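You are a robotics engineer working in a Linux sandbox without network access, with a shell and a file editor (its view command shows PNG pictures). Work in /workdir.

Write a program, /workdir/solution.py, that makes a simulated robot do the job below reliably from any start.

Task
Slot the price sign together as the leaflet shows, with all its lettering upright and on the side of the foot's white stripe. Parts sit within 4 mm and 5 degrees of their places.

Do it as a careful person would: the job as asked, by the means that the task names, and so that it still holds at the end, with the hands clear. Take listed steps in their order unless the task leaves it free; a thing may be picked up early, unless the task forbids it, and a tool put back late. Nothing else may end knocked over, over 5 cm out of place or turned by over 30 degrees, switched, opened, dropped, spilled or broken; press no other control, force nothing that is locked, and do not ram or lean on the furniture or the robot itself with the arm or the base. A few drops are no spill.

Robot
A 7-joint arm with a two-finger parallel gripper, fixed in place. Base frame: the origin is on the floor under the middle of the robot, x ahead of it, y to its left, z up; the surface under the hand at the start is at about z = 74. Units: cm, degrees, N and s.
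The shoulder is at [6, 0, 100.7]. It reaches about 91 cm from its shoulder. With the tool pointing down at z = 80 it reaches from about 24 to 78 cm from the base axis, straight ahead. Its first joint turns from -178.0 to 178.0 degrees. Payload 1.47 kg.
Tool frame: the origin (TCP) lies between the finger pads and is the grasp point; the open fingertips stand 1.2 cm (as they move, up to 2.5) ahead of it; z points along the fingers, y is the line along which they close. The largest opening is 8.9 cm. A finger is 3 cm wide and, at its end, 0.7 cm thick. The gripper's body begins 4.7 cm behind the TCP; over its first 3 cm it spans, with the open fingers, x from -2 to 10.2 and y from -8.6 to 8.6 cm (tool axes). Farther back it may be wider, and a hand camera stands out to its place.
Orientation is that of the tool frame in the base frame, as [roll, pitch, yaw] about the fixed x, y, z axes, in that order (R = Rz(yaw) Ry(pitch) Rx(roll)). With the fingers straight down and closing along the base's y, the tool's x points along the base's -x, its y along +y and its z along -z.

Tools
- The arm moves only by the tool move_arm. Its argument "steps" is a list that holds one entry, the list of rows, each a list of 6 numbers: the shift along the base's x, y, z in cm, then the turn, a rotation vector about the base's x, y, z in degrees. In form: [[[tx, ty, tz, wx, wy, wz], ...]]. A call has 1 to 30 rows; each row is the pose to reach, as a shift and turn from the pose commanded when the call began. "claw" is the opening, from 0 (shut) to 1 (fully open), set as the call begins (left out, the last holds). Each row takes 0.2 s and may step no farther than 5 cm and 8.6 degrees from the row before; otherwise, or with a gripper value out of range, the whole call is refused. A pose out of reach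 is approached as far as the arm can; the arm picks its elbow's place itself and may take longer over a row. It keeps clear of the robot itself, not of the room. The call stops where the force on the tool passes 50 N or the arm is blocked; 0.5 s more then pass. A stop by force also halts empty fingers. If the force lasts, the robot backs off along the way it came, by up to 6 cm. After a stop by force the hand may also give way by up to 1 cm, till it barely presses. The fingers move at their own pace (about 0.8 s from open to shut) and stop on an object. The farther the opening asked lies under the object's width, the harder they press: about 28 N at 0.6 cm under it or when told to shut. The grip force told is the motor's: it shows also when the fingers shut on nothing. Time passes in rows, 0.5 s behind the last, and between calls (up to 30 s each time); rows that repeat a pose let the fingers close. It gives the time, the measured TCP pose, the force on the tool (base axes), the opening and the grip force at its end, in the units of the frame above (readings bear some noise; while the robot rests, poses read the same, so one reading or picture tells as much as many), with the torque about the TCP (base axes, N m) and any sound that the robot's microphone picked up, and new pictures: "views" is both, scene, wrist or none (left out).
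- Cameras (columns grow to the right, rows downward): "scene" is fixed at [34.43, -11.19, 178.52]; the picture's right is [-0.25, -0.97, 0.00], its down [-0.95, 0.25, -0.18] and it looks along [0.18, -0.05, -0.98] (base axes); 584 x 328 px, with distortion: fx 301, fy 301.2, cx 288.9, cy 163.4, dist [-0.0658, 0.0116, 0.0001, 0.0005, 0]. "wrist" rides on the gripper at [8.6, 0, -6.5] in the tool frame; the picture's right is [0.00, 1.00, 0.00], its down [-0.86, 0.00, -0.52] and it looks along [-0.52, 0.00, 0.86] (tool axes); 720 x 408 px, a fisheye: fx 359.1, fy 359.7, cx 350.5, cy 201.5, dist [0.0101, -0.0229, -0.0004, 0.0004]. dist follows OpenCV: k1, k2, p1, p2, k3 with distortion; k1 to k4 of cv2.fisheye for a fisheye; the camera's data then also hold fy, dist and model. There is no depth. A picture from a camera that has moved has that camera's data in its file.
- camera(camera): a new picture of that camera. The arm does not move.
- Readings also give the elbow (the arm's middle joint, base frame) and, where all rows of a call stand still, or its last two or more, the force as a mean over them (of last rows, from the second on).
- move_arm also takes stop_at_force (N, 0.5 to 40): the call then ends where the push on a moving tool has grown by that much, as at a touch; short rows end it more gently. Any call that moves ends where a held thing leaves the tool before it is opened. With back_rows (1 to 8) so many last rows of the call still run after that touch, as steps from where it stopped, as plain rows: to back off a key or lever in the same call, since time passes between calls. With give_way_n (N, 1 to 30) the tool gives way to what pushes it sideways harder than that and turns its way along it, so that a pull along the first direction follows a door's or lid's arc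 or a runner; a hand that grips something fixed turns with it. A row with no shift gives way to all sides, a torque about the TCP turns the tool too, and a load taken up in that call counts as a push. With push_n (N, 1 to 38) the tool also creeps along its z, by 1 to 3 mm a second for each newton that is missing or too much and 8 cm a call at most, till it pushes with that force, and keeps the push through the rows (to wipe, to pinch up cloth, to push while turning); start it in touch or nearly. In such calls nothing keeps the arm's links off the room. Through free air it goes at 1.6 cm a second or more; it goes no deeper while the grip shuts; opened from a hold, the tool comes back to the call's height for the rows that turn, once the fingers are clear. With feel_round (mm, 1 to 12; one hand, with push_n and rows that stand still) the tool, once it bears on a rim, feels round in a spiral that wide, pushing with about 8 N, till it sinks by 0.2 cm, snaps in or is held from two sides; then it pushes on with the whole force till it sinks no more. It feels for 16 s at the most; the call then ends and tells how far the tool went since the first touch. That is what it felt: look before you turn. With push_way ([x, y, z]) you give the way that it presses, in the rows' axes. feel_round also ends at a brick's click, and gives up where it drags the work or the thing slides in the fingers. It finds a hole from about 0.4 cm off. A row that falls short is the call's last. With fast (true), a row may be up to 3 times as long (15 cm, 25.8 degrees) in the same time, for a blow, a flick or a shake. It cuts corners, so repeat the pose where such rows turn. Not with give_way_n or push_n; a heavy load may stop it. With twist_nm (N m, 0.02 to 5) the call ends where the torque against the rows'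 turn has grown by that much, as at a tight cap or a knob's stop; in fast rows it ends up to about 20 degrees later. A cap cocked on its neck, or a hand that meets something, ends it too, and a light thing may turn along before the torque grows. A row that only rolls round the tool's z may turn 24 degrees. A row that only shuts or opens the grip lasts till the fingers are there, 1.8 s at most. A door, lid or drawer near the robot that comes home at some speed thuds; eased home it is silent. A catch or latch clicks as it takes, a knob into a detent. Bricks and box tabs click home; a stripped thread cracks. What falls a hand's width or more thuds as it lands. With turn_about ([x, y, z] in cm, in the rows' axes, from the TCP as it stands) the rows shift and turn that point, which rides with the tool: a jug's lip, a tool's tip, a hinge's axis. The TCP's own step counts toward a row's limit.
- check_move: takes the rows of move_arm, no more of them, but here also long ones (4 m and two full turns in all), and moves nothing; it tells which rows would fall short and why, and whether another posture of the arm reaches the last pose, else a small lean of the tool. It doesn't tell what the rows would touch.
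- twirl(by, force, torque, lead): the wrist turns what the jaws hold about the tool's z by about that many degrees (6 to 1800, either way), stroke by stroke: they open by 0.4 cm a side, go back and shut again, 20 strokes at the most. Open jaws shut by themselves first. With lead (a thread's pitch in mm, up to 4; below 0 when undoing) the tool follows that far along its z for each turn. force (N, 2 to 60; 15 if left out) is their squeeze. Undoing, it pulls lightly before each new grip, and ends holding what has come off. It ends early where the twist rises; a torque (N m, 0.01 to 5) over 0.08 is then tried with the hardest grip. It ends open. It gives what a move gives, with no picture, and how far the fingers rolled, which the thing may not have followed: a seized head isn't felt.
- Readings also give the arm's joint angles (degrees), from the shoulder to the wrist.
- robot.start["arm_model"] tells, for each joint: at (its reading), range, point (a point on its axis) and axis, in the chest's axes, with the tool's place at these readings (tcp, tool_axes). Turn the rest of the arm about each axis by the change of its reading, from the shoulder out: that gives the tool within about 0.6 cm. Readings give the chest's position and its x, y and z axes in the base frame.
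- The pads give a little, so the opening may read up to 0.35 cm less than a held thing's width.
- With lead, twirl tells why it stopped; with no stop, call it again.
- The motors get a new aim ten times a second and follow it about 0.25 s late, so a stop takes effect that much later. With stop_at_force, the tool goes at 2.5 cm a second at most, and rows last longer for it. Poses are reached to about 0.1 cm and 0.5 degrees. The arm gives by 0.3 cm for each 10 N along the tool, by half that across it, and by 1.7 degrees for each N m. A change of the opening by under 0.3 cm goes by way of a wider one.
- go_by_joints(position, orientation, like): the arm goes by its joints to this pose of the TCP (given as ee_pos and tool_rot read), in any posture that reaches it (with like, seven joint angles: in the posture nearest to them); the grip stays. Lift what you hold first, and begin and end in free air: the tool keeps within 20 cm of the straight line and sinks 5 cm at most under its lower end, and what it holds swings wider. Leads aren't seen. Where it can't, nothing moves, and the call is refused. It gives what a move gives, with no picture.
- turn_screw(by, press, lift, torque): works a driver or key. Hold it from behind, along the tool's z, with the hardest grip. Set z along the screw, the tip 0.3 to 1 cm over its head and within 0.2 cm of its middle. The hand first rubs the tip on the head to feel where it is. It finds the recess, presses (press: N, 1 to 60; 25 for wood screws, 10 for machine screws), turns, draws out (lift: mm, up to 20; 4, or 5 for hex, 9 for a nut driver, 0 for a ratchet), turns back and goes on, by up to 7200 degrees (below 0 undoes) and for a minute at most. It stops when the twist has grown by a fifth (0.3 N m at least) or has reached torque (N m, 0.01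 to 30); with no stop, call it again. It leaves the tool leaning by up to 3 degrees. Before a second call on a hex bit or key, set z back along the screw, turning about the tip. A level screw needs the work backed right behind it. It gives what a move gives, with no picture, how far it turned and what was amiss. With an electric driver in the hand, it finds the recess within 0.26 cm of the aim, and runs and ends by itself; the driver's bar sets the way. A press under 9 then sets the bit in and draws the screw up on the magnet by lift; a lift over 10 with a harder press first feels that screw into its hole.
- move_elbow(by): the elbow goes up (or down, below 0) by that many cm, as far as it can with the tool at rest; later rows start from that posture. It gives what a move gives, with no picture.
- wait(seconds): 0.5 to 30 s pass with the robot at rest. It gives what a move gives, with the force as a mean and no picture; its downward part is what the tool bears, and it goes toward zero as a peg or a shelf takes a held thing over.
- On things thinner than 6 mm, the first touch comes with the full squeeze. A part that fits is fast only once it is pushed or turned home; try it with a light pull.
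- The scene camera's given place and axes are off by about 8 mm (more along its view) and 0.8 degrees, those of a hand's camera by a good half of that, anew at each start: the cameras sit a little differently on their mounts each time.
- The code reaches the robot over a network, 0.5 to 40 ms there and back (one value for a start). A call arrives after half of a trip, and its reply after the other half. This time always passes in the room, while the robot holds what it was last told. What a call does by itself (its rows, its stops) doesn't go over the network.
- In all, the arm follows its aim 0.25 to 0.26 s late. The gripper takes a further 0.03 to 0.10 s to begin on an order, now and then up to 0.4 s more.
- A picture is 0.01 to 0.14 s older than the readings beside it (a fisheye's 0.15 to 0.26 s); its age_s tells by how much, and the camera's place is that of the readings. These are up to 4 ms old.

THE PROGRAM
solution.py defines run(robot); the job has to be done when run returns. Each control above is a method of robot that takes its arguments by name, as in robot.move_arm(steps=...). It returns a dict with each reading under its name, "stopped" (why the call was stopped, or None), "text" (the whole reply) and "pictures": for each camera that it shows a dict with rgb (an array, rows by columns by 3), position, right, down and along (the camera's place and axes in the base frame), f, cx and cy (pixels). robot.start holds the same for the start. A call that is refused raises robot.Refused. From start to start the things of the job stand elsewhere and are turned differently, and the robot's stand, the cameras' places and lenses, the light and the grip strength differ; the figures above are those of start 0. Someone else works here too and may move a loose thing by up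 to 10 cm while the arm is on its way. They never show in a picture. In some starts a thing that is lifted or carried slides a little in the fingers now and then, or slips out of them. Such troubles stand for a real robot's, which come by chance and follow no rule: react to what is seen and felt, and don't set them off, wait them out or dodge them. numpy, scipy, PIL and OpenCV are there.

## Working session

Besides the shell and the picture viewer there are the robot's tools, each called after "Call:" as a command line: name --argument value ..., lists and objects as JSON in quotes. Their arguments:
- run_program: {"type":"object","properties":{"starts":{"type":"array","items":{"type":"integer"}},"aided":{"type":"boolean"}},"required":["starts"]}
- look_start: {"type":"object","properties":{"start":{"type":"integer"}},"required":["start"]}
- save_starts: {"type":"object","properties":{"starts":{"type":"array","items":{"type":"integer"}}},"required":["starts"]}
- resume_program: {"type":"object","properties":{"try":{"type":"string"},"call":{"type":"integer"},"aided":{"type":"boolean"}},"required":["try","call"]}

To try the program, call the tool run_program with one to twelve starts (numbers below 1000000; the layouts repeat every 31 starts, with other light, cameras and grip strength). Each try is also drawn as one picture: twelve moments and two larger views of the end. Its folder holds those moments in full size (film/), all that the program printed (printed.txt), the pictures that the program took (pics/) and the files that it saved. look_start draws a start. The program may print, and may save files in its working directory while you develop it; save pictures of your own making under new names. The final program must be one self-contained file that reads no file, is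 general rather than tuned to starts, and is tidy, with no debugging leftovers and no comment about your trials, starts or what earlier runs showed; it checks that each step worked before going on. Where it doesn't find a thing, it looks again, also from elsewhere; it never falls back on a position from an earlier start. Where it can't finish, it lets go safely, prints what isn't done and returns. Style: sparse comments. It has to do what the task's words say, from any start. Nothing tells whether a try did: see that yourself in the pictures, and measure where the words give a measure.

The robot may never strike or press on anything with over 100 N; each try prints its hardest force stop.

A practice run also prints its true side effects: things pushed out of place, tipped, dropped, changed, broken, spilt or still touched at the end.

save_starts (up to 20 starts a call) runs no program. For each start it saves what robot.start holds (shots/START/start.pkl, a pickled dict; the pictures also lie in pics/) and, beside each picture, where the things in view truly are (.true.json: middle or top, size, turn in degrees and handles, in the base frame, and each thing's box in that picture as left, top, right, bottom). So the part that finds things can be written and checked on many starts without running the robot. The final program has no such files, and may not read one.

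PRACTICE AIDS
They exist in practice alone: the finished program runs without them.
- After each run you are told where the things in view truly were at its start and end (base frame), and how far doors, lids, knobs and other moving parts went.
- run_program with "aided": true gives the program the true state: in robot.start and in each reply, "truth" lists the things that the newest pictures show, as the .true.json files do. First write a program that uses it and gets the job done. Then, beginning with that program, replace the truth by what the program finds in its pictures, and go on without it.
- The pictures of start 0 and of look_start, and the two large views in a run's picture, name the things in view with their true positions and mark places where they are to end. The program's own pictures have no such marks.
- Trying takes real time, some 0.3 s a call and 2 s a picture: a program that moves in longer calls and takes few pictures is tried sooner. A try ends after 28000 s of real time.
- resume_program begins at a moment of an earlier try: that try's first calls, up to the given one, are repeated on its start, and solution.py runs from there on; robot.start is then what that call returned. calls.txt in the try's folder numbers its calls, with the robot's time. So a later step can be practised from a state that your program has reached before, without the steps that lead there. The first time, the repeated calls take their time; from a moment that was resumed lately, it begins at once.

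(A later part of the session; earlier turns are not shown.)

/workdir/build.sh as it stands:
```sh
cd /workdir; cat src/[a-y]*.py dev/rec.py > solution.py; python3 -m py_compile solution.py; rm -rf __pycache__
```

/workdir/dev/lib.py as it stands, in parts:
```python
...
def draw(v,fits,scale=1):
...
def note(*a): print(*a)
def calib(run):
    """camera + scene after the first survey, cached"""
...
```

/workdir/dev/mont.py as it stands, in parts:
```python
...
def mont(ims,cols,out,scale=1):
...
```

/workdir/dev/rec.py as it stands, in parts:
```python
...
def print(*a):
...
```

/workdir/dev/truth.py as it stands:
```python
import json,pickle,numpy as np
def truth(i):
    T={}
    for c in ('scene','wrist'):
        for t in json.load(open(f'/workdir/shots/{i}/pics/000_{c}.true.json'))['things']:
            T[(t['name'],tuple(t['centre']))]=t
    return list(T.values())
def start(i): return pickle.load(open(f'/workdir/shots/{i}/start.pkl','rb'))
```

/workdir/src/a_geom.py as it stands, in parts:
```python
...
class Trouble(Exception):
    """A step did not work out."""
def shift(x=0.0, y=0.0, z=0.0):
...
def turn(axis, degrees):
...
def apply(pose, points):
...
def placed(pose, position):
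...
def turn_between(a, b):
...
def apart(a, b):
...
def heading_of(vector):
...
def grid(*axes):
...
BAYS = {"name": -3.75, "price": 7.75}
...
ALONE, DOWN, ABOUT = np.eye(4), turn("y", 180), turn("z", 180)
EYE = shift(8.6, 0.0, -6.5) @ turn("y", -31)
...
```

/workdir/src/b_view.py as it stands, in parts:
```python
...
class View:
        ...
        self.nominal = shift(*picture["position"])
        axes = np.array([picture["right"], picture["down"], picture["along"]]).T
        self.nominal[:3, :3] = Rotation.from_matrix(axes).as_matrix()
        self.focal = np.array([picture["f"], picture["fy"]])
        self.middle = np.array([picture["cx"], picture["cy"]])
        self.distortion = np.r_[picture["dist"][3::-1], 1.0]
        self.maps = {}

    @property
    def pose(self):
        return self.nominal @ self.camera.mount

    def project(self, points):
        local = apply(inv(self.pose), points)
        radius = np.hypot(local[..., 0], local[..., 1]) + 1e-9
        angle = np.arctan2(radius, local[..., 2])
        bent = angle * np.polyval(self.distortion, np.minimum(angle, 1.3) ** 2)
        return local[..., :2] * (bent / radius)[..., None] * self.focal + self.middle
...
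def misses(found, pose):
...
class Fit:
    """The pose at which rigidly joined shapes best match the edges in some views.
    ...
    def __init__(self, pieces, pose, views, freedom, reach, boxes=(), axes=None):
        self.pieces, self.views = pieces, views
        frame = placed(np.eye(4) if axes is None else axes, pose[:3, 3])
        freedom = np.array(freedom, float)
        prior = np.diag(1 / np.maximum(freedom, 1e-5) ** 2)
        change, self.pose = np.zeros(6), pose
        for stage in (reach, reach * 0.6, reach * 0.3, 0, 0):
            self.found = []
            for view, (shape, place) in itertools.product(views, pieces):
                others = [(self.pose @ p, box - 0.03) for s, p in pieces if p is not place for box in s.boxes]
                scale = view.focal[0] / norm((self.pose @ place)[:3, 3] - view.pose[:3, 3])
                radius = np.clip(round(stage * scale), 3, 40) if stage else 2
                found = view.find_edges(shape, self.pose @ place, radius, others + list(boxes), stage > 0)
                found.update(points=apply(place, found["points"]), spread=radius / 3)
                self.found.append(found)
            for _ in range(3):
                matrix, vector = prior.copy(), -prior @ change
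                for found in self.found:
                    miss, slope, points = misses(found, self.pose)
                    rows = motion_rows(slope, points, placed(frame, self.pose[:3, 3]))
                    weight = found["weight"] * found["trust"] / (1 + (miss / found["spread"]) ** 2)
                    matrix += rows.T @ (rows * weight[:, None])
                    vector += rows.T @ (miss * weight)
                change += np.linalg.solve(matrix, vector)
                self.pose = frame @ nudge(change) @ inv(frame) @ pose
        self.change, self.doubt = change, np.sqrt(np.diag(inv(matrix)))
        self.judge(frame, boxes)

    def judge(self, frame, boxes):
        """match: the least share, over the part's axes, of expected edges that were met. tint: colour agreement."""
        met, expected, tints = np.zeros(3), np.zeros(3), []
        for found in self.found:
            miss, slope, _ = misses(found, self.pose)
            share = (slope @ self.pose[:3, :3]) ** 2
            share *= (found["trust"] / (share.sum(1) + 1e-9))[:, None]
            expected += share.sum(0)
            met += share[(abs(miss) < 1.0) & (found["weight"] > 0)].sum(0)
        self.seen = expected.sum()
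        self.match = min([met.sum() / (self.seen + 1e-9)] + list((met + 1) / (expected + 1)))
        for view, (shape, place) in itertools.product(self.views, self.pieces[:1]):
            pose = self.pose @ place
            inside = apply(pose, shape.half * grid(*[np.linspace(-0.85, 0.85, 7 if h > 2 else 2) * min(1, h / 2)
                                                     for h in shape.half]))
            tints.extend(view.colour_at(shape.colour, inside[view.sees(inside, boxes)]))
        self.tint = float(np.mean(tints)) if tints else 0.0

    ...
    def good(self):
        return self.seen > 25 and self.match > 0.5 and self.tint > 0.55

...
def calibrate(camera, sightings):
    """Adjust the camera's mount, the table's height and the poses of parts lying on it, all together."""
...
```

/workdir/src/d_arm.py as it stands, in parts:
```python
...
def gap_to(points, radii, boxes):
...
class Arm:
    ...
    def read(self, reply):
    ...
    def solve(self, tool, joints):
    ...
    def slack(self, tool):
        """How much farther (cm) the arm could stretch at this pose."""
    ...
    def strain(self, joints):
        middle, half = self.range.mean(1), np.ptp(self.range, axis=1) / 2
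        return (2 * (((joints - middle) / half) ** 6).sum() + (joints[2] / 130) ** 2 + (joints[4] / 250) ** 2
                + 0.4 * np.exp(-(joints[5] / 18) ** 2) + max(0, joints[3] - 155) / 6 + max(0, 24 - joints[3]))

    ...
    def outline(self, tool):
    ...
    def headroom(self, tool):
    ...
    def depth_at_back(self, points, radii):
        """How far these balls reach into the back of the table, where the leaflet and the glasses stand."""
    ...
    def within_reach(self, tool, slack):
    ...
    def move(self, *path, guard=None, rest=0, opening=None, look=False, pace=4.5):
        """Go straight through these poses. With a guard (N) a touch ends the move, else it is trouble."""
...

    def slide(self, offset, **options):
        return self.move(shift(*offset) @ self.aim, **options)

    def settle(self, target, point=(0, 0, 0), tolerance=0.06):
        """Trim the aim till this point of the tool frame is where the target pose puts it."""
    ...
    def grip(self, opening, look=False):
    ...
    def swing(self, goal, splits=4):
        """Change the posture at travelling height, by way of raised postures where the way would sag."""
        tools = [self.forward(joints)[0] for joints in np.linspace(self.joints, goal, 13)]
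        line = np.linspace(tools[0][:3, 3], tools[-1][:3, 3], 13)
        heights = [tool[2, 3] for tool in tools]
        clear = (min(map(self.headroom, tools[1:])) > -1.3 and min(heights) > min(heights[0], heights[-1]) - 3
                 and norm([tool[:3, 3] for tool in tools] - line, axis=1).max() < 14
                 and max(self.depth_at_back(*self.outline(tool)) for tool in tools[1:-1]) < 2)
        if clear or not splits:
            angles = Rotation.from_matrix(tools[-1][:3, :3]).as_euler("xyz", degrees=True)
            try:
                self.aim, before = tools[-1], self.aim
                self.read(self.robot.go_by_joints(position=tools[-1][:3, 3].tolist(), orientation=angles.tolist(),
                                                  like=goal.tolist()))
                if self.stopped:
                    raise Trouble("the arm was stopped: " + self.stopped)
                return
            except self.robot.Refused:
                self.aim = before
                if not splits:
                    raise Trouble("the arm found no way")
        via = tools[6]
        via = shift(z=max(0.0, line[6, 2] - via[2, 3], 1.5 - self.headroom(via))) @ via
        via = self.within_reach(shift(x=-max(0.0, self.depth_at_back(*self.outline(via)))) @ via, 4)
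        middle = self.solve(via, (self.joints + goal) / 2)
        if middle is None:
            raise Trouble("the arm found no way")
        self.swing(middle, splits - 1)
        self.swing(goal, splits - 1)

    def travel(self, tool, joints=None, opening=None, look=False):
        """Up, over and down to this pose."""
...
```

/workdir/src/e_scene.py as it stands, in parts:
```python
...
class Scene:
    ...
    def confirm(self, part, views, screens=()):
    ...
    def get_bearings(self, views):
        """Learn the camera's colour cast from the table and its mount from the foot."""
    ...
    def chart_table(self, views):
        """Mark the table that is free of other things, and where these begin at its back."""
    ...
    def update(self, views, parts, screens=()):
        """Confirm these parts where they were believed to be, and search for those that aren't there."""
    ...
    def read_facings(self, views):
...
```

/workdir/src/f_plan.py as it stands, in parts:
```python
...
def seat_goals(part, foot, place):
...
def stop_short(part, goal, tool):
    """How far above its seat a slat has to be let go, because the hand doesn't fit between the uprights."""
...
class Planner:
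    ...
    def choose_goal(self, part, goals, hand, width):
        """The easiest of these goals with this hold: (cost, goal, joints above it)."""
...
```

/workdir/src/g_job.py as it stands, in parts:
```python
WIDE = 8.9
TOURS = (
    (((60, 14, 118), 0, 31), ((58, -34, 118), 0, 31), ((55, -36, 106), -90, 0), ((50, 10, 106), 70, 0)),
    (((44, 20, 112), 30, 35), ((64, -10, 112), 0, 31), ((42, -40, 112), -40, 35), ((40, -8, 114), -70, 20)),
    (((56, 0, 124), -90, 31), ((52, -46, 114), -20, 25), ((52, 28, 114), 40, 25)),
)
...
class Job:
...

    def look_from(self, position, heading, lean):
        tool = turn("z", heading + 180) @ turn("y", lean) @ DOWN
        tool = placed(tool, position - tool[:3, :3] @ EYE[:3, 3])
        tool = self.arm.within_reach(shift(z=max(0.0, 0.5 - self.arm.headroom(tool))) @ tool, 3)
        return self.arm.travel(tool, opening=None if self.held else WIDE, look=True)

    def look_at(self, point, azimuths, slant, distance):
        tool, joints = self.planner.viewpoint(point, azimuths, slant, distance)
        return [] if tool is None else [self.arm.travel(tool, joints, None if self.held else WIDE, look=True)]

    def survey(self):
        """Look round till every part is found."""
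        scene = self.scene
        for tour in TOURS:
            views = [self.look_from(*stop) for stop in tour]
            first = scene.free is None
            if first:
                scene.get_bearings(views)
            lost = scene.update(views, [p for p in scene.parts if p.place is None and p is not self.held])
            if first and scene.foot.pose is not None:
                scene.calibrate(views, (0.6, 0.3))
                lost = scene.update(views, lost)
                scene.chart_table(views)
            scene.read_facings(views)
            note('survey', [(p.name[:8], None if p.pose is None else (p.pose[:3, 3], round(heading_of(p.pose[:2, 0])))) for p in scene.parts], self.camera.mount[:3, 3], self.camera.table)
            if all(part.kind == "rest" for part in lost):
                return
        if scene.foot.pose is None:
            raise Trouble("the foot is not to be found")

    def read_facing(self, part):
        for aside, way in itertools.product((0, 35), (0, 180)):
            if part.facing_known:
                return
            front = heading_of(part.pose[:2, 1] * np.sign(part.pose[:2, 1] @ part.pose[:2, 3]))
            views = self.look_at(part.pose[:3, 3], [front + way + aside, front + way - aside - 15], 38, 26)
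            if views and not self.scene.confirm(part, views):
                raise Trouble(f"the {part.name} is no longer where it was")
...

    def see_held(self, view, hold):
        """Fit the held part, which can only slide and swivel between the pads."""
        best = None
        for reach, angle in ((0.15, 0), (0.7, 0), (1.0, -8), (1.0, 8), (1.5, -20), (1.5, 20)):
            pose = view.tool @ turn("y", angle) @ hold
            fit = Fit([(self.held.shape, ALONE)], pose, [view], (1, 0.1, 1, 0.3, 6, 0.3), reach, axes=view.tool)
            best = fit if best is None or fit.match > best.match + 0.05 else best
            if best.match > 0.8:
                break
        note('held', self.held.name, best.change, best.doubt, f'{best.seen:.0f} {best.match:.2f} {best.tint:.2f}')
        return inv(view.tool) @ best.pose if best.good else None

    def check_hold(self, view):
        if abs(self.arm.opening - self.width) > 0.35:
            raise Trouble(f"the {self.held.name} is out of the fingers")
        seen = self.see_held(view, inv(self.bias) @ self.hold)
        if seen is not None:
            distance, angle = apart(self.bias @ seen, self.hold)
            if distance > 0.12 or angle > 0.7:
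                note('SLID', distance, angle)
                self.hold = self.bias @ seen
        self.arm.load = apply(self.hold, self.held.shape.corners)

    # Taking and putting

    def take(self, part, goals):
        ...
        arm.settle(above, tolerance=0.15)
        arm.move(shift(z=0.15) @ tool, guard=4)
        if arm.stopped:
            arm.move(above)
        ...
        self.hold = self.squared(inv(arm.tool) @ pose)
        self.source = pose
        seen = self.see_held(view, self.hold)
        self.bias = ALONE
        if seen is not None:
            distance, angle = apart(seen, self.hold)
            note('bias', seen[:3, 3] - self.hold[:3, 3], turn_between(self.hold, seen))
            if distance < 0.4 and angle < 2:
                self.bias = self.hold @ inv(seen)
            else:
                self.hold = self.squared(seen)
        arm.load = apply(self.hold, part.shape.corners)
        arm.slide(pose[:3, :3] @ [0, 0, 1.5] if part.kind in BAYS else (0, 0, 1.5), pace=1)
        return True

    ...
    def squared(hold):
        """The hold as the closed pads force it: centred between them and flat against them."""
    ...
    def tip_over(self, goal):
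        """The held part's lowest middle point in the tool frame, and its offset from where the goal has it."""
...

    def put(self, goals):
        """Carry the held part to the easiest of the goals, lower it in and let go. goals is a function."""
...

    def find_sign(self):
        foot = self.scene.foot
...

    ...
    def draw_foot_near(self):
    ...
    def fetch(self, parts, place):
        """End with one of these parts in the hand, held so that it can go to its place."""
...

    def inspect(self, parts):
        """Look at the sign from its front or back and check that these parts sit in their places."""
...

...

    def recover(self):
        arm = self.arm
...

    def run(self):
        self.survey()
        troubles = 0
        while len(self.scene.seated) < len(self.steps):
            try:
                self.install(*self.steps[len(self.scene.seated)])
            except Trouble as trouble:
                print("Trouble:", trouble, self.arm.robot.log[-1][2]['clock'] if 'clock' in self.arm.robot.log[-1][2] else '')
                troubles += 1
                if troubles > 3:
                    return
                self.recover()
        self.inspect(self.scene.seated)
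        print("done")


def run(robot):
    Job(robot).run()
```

View /workdir/v/a.png

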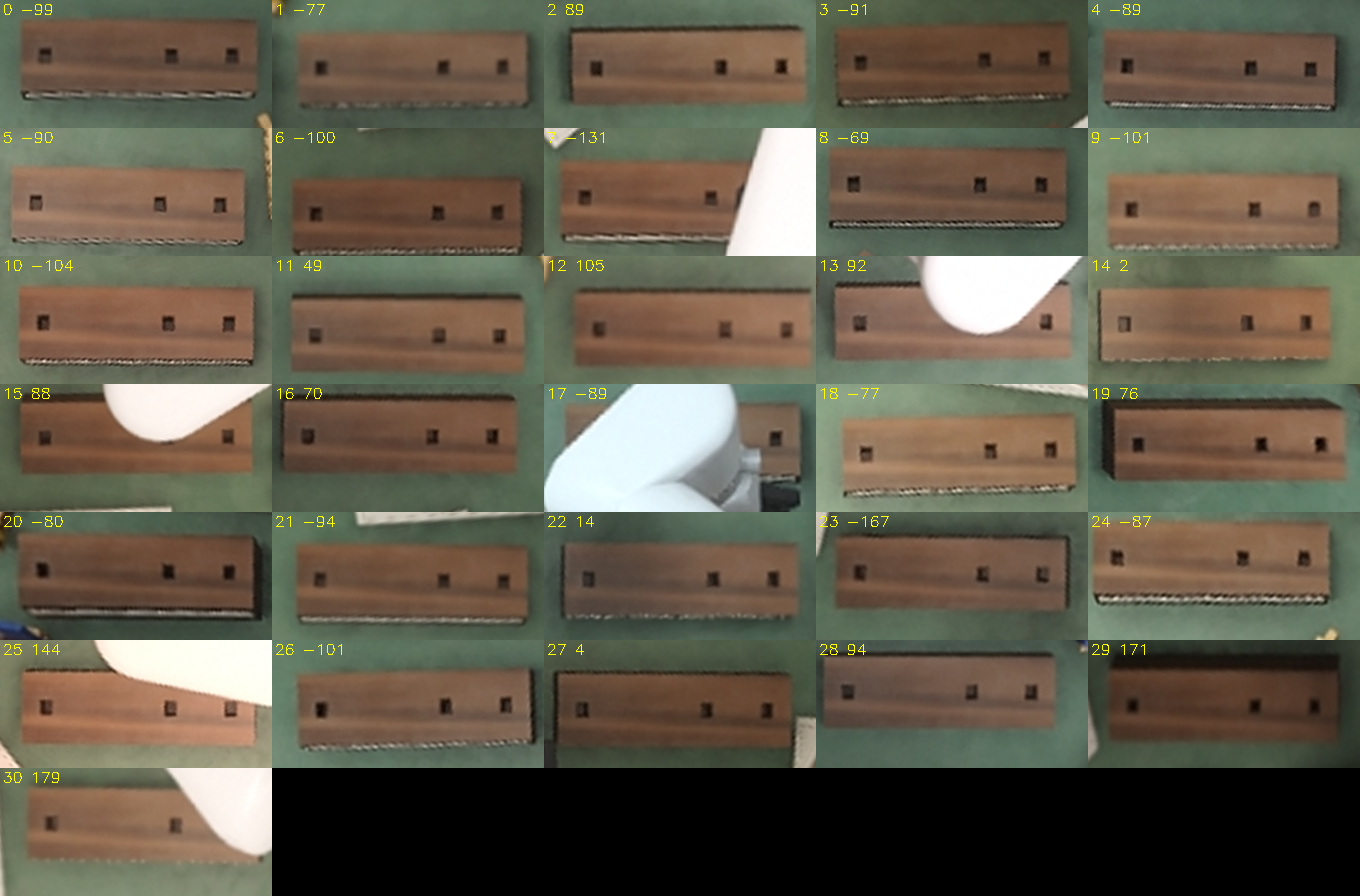

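```bash
cd /workdir; python3 - <<'E'
import sys; sys.path.insert(0,'dev')
from truth import truth
print({(t['name'],t['tilt']) for i in range(31) for t in truth(i) if any(k in t['name'] for k in ('slat','header','upright','foot'))})
import re
def sub(f,a,b,n=1):
    s=open(f).read(); assert s.count(a)>=1,(f,a); open(f,'w').write(s.replace(a,b) if n==0 else s.replace(a,b,n))
B='src/b_view.py'
sub(B,"""                radius = np.clip(round(stage * scale), 3, 40) if stage else 2
""","""                radius = np.clip(round(stage * scale), 3, 40) if stage else max(2, round(0.1 * scale))
""")
sub(B,"found.update(points=apply(place, found[\"points\"]), spread=radius / 3)","found.update(points=apply(place, found[\"points\"]), spread=radius / 3, leeway=max(1, 0.06 * scale))")
sub(B,"""            met += share[(abs(miss) < 1.0) & (found["weight"] > 0)].sum(0)""","""            met += share[(abs(miss) < found["leeway"]) & (found["weight"] > 0)].sum(0)""")
sub(B,"""        self.change, self.doubt = change, np.sqrt(np.diag(inv(matrix)))
        self.judge(frame, boxes)

    def judge(self, frame, boxes):""","""        self.change, self.strayed = change, norm(change[:3]) > 3 * reach + 0.3
        self.judge(boxes)

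    def judge(self, boxes):""")
sub(B,"return self.seen > 25 and self.match > 0.5 and self.tint > 0.55","return self.seen > 25 and self.match > 0.5 and self.tint > 0.55 and not self.strayed")
sub(B,"""    @property
    def merit(self):""","""    def pixels_from(self, pose):
        \"\"\"How far the edges lie, at most, from where this other pose would have them.\"\"\"
        return max(abs(misses(found, pose)[0] - misses(found, self.pose)[0]).max(initial=0) for found in self.found)

    @property
    def merit(self):""")
D='src/d_arm.py'
sub(D,"""+ max(0, joints[3] - 155) / 6 + max(0, 24 - joints[3]))""","""+ max(0, -15 - joints[1]) / 8
                + max(0, joints[3] - 155) / 6 + max(0, 24 - joints[3]))""")
sub(D,"""    def slide(self, offset, **options):""","""    def feel(self, pose, guard, pace=4.5):
        \"\"\"Go to this pose; True if something is in the way. A stop counts once it recurs in the same place.\"\"\"
        for attempt in range(5):
            before = self.tool
            self.move(pose, guard=guard, pace=pace)
            if not self.stopped or (attempt and apart(before, self.tool)[0] < 0.15):
                break
        return bool(self.stopped)

    def slide(self, offset, **options):""")
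sub(D,"""                if not splits:
                    raise Trouble("the arm found no way")
        via""","""                if not splits:
                    return self.move(tools[-1])
        via""")
E
cat > /tmp/new_job.py <<'E'
import re
s=open('/workdir/src/g_job.py').read()
def between(a,b,new):
    global s
    i=s.index(a); j=s.index(b,i); s=s[:i]+new+s[j:]
def sub(a,b):
    global s
    assert a in s,a; s=s.replace(a,b,1)
between("    def look_from(","    def look_at(",'''    def look_from(self, position, heading, lean):
        tool = turn("z", heading + 180) @ turn("y", lean) @ DOWN
        tool = self.arm.within_reach(placed(tool, position - tool[:3, :3] @ EYE[:3, 3]), 3)
        if self.scene.free is not None:
            tool = self.arm.within_reach(shift(z=max(0.0, 0.5 - self.arm.headroom(tool))) @ tool, 3)
        return self.arm.travel(tool, opening=None if self.held else WIDE, look=True)

''')
between("    def survey(","    def read_facing(",'''    def survey(self):
        """Look round till every part is found."""
        scene = self.scene
        for tour in TOURS:
            views = [self.look_from(*stop) for stop in tour]
            if scene.free is None:
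                scene.get_bearings(views)
            lost = scene.update(views, [p for p in scene.parts if p.place is None and p is not self.held], self.screens)
            if scene.free is None and scene.foot.pose is not None:
                x, y, _ = scene.foot.pose[:3, 3]
                close = [self.look_from((min(x, 66), y, self.camera.table + 21), heading, 31) for heading in (70, -70)]
                scene.calibrate(views + close, (0.6, 0.3))
                lost = scene.update(views, lost)
                scene.chart_table(views)
            scene.read_facings(views)
            note('survey', [(p.name[:8], None if p.pose is None else (p.pose[:3, 3], round(heading_of(p.pose[:2, 0])))) for p in scene.parts])
            note('mount', self.camera.mount[:3, 3], turn_between(ALONE, self.camera.mount), self.camera.table)
            if all(part.kind == "rest" for part in lost):
                return
        if scene.foot.pose is None:
            raise Trouble("the foot is not to be found")

''')
between("    def see_held(","    # Taking and putting",'''    def see_held(self, view, hold):
        """Fit the held part, which can only slide and swivel between the pads."""
        best, boxes = None, self.scene.boxes()
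        for reach, angle in ((0.15, 0), (0.7, 0), (1.0, -8), (1.0, 8), (1.5, -20), (1.5, 20)):
            pose = view.tool @ turn("y", angle) @ hold
            fit = Fit([(self.held.shape, ALONE)], pose, [view], (0.5, 0.1, 1, 0.3, 6, 0.3), reach, boxes, view.tool)
            best = fit if best is None or fit.match > best.match + 0.1 else best
            if best.match > 0.75:
                break
        note('held', self.held.name, best.change, f'{best.seen:.0f} {best.match:.2f} {best.tint:.2f} px {best.pixels_from(view.tool @ hold):.1f}')
        return best

    def check_hold(self, view):
        """Follow the held part if it has slid in the fingers."""
        if abs(self.arm.opening - self.width) > 0.35:
            raise Trouble(f"the {self.held.name} is out of the fingers")
        before = inv(self.bias) @ self.hold
        fit = self.see_held(view, before)
        if fit.good and fit.pixels_from(view.tool @ before) > 4:
            note('SLID', apart(view.tool @ before, fit.pose))
            self.hold = self.bias @ inv(view.tool) @ fit.pose
            self.arm.load = apply(self.hold, self.held.shape.corners)

''')
sub('''        arm.move(shift(z=0.15) @ tool, guard=4)
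        if arm.stopped:''','''        if arm.feel(shift(z=0.15) @ tool, 4):''')
between("        self.source = pose","        arm.load = apply(self.hold, part",'''        self.bias = ALONE
        fit = self.see_held(view, self.hold)
        if fit.good:
            seen = inv(view.tool) @ fit.pose
            distance, angle = apart(seen, self.hold)
            if distance < 0.4 and angle < 3:
                self.bias = self.hold @ inv(seen)
            else:
                self.hold = self.squared(seen)
''')
between("    def put(self","    def find_sign(",'''    def lookout(self, goal, joints):
        """A pose beside the socket's mouth from which the held part doesn't hide the sign."""
        arm = self.arm
        tool = arm.within_reach(shift(z=goal.depth + 3) @ goal.pose @ inv(self.hold), 0.5)
        ways = [-tool[:2, 2]] if self.held.kind == "upright" else [goal.pose[:2, 1], -goal.pose[:2, 1]]
        for way in sorted(ways, key=lambda way: way @ tool[:2, 3]) if goal.seat else ():
            path = [shift(*way / norm(way) * step) @ tool for step in (3, 5.5, 8)]
            if (arm.slack(path[-1]) > 0.5 and arm.solve(path[-1], joints) is not None
                    and arm.depth_at_back(*arm.outline(path[-1])) < 0
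                    and all(gap_to(*arm.outline(pose), self.scene.boxes()) > 0.8 for pose in path)):
                return path[-1]
        return tool

    def sight(self, goals, near):
        """Go to the easiest of the goals and check the hold and the sign from beside it."""
        arm, scene = self.arm, self.scene
        for attempt in range(3):
            _, goal, joints = self.planner.choose_goal(self.held, goals(), inv(self.hold), self.width)
            if goal is None:
                raise Trouble(f"the {self.held.name} can't be brought to its place")
            lookout = self.lookout(goal, joints)
            if near and not attempt and apart(arm.tool, lookout)[1] < 30:
                view = arm.move(placed(lookout, [*arm.aim[:2, 3], lookout[2, 3]]), lookout, look=True)
            else:
                view = arm.travel(lookout, joints, look=True)
            self.check_hold(view)
            if not goal.seat:
                return goal
            before = scene.foot.pose
            fit = scene.fit(scene.foot, [view], 0.3, screens=self.screens)
            note('sign', fit.change, f'{fit.seen:.0f} {fit.match:.2f} {fit.tint:.2f}')
            if fit.good and (near or apart(before, fit.pose)[0] > 0.25):
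                scene.put(scene.foot, fit.pose)
            if fit.good or attempt:
                return goal._replace(pose=scene.foot.pose @ inv(before) @ goal.pose)
            self.find_sign()

    def put(self, goals):
        """Carry the held part to the easiest of the goals, lower it in and let go. goals is a function."""
        arm, part = self.arm, self.held
        step = 0.22 if part.kind in BAYS else 0.4
        for attempt, offset in enumerate([(0, 0), (0, 0), (0, 1), (0, -1), (1, 0), (-1, 0), (0, 2), (0, -2)]):
            goal = self.sight(goals, attempt > 0)
            goal = goal._replace(pose=shift(*goal.pose[:3, :2] @ offset * step) @ goal.pose)
            above = shift(z=goal.depth + 0.6) @ goal.pose @ inv(self.hold)
            if self.lower(goal, above):
                arm.grip(min(8.8, self.width + (1.2 if part.kind in BAYS else 2)))
                self.held, arm.load = None, np.zeros((0, 3))
                part.pose = goal.pose
                arm.slide((0, 0, max(3.5, above[2, 3] - arm.aim[2, 3])))
                return
            arm.slide((0, 0, above[2, 3] + 1 - arm.aim[2, 3]))
        raise Trouble(f"the {part.name} would not go in")

    def lower(self, goal, above):
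        """Feel the held part down into its socket; False if it stands on the rim, binds or misses."""
        arm = self.arm
        arm.move(above)
        arm.settle(above, self.tip_over(goal)[0], 0.05)
        halts = []
        while len(halts) < 5 and not (len(halts) > 2 and halts[-3] - halts[-1] < 0.04):
            short = stop_short(self.held, goal, goal.pose @ inv(self.hold))
            height = self.tip_over(goal)[1][2]
            if height > goal.depth + 0.2 > 1.2:
                arm.slide((0, 0, -1.3), guard=3.5, pace=0.25)
            elif height > short + 1.2:
                arm.slide((0, 0, short + 0.7 - height), guard=4)
            else:
                arm.slide((0, 0, (short or -0.6) - height), guard=5 if goal.seat else 2.5, pace=0.3, rest=2 * bool(short))
            height = self.tip_over(goal)[1][2]
            note('lower', self.tip_over(goal)[1], arm.force, bool(arm.stopped))
            if height < short + 0.25 and (arm.stopped or short):
                return bool(arm.stopped) or norm(arm.force[:2]) < 2.5
            if height < -0.4:
                return False
            if arm.stopped:
                halts.append(height)
                view = arm.slide((0, 0, -0.3), rest=3, look=len(halts) == 2)
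                note('  push', arm.force)
                arm.slide((*np.clip(arm.force[:2] * 0.05, -0.15, 0.15), 0.15), rest=1)
                if view:
                    self.check_hold(view)
        return False

''')
between("    def inspect(","    def recover(",'''    def misfit(self, part, views):
        """The part's shift and turn from its place, in the foot's axes; None if it isn't seen near there."""
        freedom = (0.5, 0.2, 2, 3, 3, 1) if part.kind not in BAYS else (0.2, 0.03, 2, 0.5, 3, 0.3)
        for reach in (0.3, 1.0):
            fit = Fit([(part.shape, ALONE)], part.pose, views, freedom, reach, self.scene.boxes(part), self.scene.foot.pose)
            note('inspect', part.name, fit.change, f'{fit.seen:.0f} {fit.match:.2f} {fit.tint:.2f}')
            if fit.good:
                return fit.change
        return None

    def inspect(self, parts):
        """Look at the sign and return those of these parts that don't sit in their places."""
        scene, foot = self.scene, self.scene.foot
        for slant, asides in ((40, (0, -25, 25)), (28, (-45, 45))):
            azimuths = heading_of(foot.pose[:2, 1]) + grid((0, 180), asides).sum(1)
            views = self.look_at(apply(foot.pose, np.array([0, 0, 8.0])), azimuths, slant, 32)
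            if not scene.confirm(foot, views):
                self.find_sign()
                continue
            note('foot', foot.pose[:3, 3], round(heading_of(foot.pose[:2, 0]), 1))
            misfits = [self.misfit(part, views) for part in parts]
            parts = [part for part, off in zip(parts, misfits) if off is None or norm(off[:3]) > 0.3 or norm(off[3:5]) > 3]
            if not parts:
                break
        return parts

    def install(self, parts, place):
        scene = self.scene
        if not self.held:
            self.draw_foot_near()
        part = self.held or self.fetch(parts, place)
        self.put(lambda: seat_goals(part, scene.foot.pose, place))
        part.place = place
        scene.put(scene.foot, scene.foot.pose)
        self.arm.ceiling = max(self.arm.ceiling, part.pose[2, 3] + part.shape.boxes[-1][2] + 2.5)
        faults = self.inspect(scene.seated if part is scene.header else [p for p in scene.seated if p is part or p.kind == "upright"])
        if faults:
            print("FAULTS", [p.name for p in faults])

''')
between("    def run(self):","def run(robot)",'''    def run(self):
        troubles = 0
        while len(self.scene.seated) < len(self.steps):
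            try:
                if troubles % 2 or self.scene.free is None:
                    troubles += troubles % 2
                    self.recover()
                self.install(*self.steps[len(self.scene.seated)])
            except Trouble as trouble:
                print("Trouble:", trouble, [r['clock'] for _, _, r in self.arm.robot.log if 'clock' in r][-1])
                troubles += 1 + troubles % 2
                if troubles > 6:
                    return
        print("done")


''')
open('/workdir/src/g_job.py','w').write(s)
E
python3 /tmp/new_job.py; grep -n 'doubt' src/*.py; sh build.sh
```

```text
{('red price slat', 0), ('red name slat', 0), ('name slat rest', 0), ('blue price slat', 0), ('header rail', 0), ('yellow name slat', 0), ('sign foot', 0), ('grooved upright', 90), ('blue name slat', 0), ('yellow price slat', 0), ('price slat rest', 0)}
```

```bash
cd /workdir; sed -i 's/if height > goal.depth + 0.2 > 1.2:/if goal.depth and height > goal.depth + 0.2:/' src/g_job.py; sh build.sh; cd dev; cat > f2.py <<'E'
from lib import *
# offline check of in-hand fits and hover fits with the new scoring
for run,items in (('013_start1',((41,-3),(52,-3),(152,1))),('013_start17',((221,3),))):
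    cam,sc,V=calib(run)
    for n,i in items:
        part=sc.parts[i]
        f=sc.fit(part,[V[n]],0.4); print(run,n,part.name,f.change,f.seen,f.match,f.tint,f.good)
E
OMP_NUM_THREADS=1 python3 f2.py
```

```text
013_start1 41 upright [ 0.11  0.02  0.   -0.   -0.   -0.02] 163.99999999948025 0.3288406039250278 1.0 False
013_start1 52 upright [ 0.19  0.04  0.   -0.    0.   -0.02] 163.99999999948523 0.44836017861826855 1.0 False
013_start1 152 blue name slat [-0.1  -0.02  0.    0.   -0.   -0.06] 195.99999999958953 0.881895905404891 1.0 True
013_start17 221 red name slat [ 0.09 -0.01  0.    0.   -0.    0.03] 195.99999999958894 0.3269656098873557 1.0 False
```

```bash
cd /workdir/dev; cat > f2.py <<'E'
from lib import *
ims=[]
for run,items in (('013_start1',((41,-3),(52,-3))),('013_start17',((221,3),))):
    cam,sc,V=calib(run)
    for n,i in items:
        part=sc.parts[i]
        f=sc.fit(part,[V[n]],0.4); print(run,n,part.name,f.change,f.seen,f.match,f.tint,f.good)
        fo=f.found[0]; m,sl,P=misses(fo,f.pose); sh=(sl@f.pose[:3,:3])**2; ax=sh.argmax(1); long=part.shape.half.argmax()
        print(fo['leeway'],np.c_[fo['points'][ax==long],m[ax==long],fo['weight'][ax==long]].T)
        ims.append(draw(V[n],[f],2)[:, 360:1080])
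mont(ims[2:],1,'../v/a.png')
E
OMP_NUM_THREADS=1 python3 f2.py
```

```text
013_start1 41 upright [ 0.11  0.02  0.   -0.   -0.   -0.02] 163.99999999948025 0.3288406039250278 1.0 False
1.0418687342866413 [[-1.05 -0.79 -0.53 -0.26  0.    0.26  0.53  0.79  1.05 -1.05 -0.79 -0.53 -0.26  0.    0.26  0.53  0.79  1.05 -0.28 -0.14  0.    0.14  0.28 -0.28 -0.14  0.    0.14
   0.28]
 [ 1.1   1.1   1.1   1.1   1.1   1.1   1.1   1.1   1.1   1.1   1.1   1.1   1.1   1.1   1.1   1.1   1.1   1.1   0.63  0.63  0.63  0.63  0.63  0.63  0.63  0.63  0.63
   0.63]
 [-7.   -7.   -7.   -7.   -7.   -7.   -7.   -7.   -7.    7.    7.    7.    7.    7.    7.    7.    7.    7.   -8.9  -8.9  -8.9  -8.9  -8.9   8.9   8.9   8.9   8.9
   8.9 ]
 [-1.19 -3.58 -1.69 -2.6  -3.59 -3.6  -2.   -1.55 -1.84 -0.17 -0.21 -0.44 -1.42 -0.7  -0.66 -0.56 -0.38 -0.35 -1.82 -1.85 -1.93 -1.99 -2.02 -1.65 -1.65 -1.34 -1.14
  -1.02]
 [ 0.    0.    0.    0.    0.    0.    0.    0.    0.    1.    1.    1.    0.    0.8   0.9   1.    1.    1.    1.    1.    1.    1.    1.    0.    0.    1.    1.
   1.  ]]
013_start1 52 upright [ 0.19  0.04  0.   -0.    0.   -0.02] 163.99999999948523 0.44836017861826855 1.0 False
1.0472454951870618 [[-1.05 -0.79 -0.53 -0.26  0.    0.26  0.53  0.79  1.05 -1.05 -0.79 -0.53 -0.26  0.    0.26  0.53  0.79  1.05 -0.28 -0.14  0.    0.14  0.28 -0.28 -0.14  0.    0.14
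   0.28]
 [ 1.1   1.1   1.1   1.1   1.1   1.1   1.1   1.1   1.1   1.1   1.1   1.1   1.1   1.1   1.1   1.1   1.1   1.1   0.63  0.63  0.63  0.63  0.63  0.63  0.63  0.63  0.63
   0.63]
 [-7.   -7.   -7.   -7.   -7.   -7.   -7.   -7.   -7.    7.    7.    7.    7.    7.    7.    7.    7.    7.   -8.9  -8.9  -8.9  -8.9  -8.9   8.9   8.9   8.9   8.9
   8.9 ]
 [-1.05 -2.09 -2.24 -1.84 -1.72 -1.83 -1.54 -1.45 -1.33  0.    0.27  0.23 -0.72 -0.73 -0.65 -0.66 -0.15  0.05 -1.38 -1.41 -1.45 -1.48 -1.5  -1.86 -0.84 -0.32 -0.26
  -0.35]
 [ 0.    0.    0.    0.    0.    0.    0.    0.    0.    1.    1.    1.    0.87  1.    1.    1.    1.    1.    1.    1.    1.    1.    1.    0.    1.    1.    1.
   1.  ]]
013_start17 221 red name slat [ 0.09 -0.01  0.    0.   -0.    0.03] 195.99999999958894 0.3269656098873557 1.0 False
1.1840207421036029 [[ 7.05  7.05  7.05  7.05  7.05  7.05  7.05  7.05]
 [-0.25 -0.08  0.08  0.25 -0.25 -0.08  0.08  0.25]
 [-2.3  -2.3  -2.3  -2.3   2.3   2.3   2.3   2.3 ]
 [ 0.1   0.08  0.1   0.07 -2.06 -1.97 -1.85 -1.33]
 [ 1.    1.    1.    1.    1.    1.    1.    1.  ]]
```

View /workdir/v/a.png

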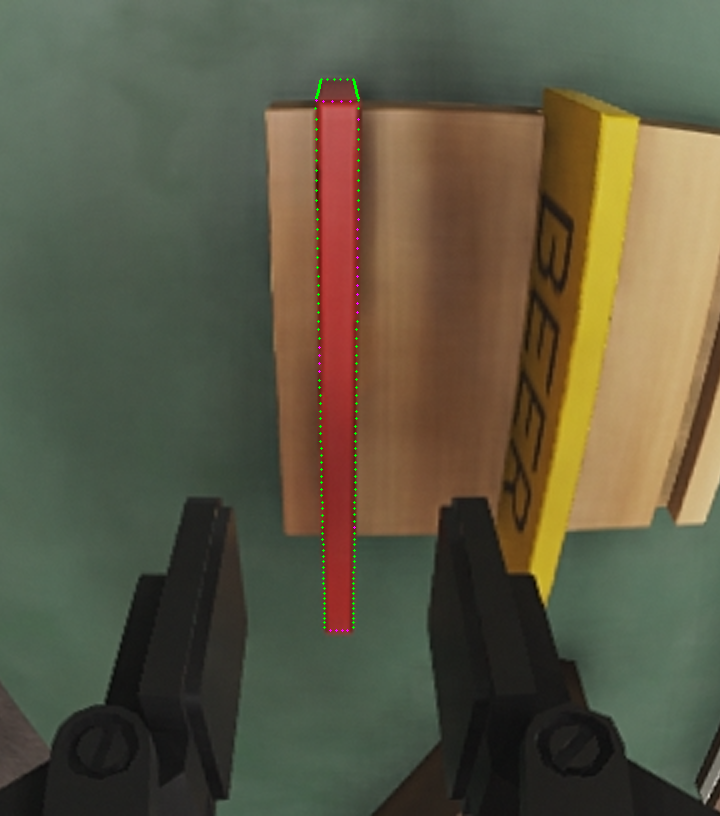

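```bash
cd /workdir; sed -i 's/else max(2, round(0.1 \* scale))/else max(2, round(0.18 * scale))/; s/leeway=max(1, 0.06 \* scale)/leeway=max(1, 0.13 * scale)/' src/b_view.py; sh build.sh; cd dev; OMP_NUM_THREADS=1 python3 f2.py | grep ^013; OMP_NUM_THREADS=1 timeout 500 python3 t6.py 1 5 2>&1 | tail -32
```

```text
013_start1 41 upright [ 0.01  0.03  0.   -0.   -0.   -0.01] 163.99999999948108 0.9999999999939025 1.0 True
013_start1 52 upright [ 0.13  0.04  0.   -0.   -0.   -0.01] 163.99999999948565 0.9260916112584908 1.0 True
013_start17 221 red name slat [ 0.08 -0.04  0.    0.   -0.    0.06] 195.99999999958828 0.999999999994898 1.0 True
1 [] [1, 0, 0, 0, 0, 0, 0, 1, 1, 0, 1, 1, 1] [-0.54  0.    0.25] 74.07928982463864
5 [] [1, 0, 0, 0, 0, 0, 0, 1, 1, 1, 1, 1, 1] [ 0.28  0.23 -0.88] 74.00296672089145
```

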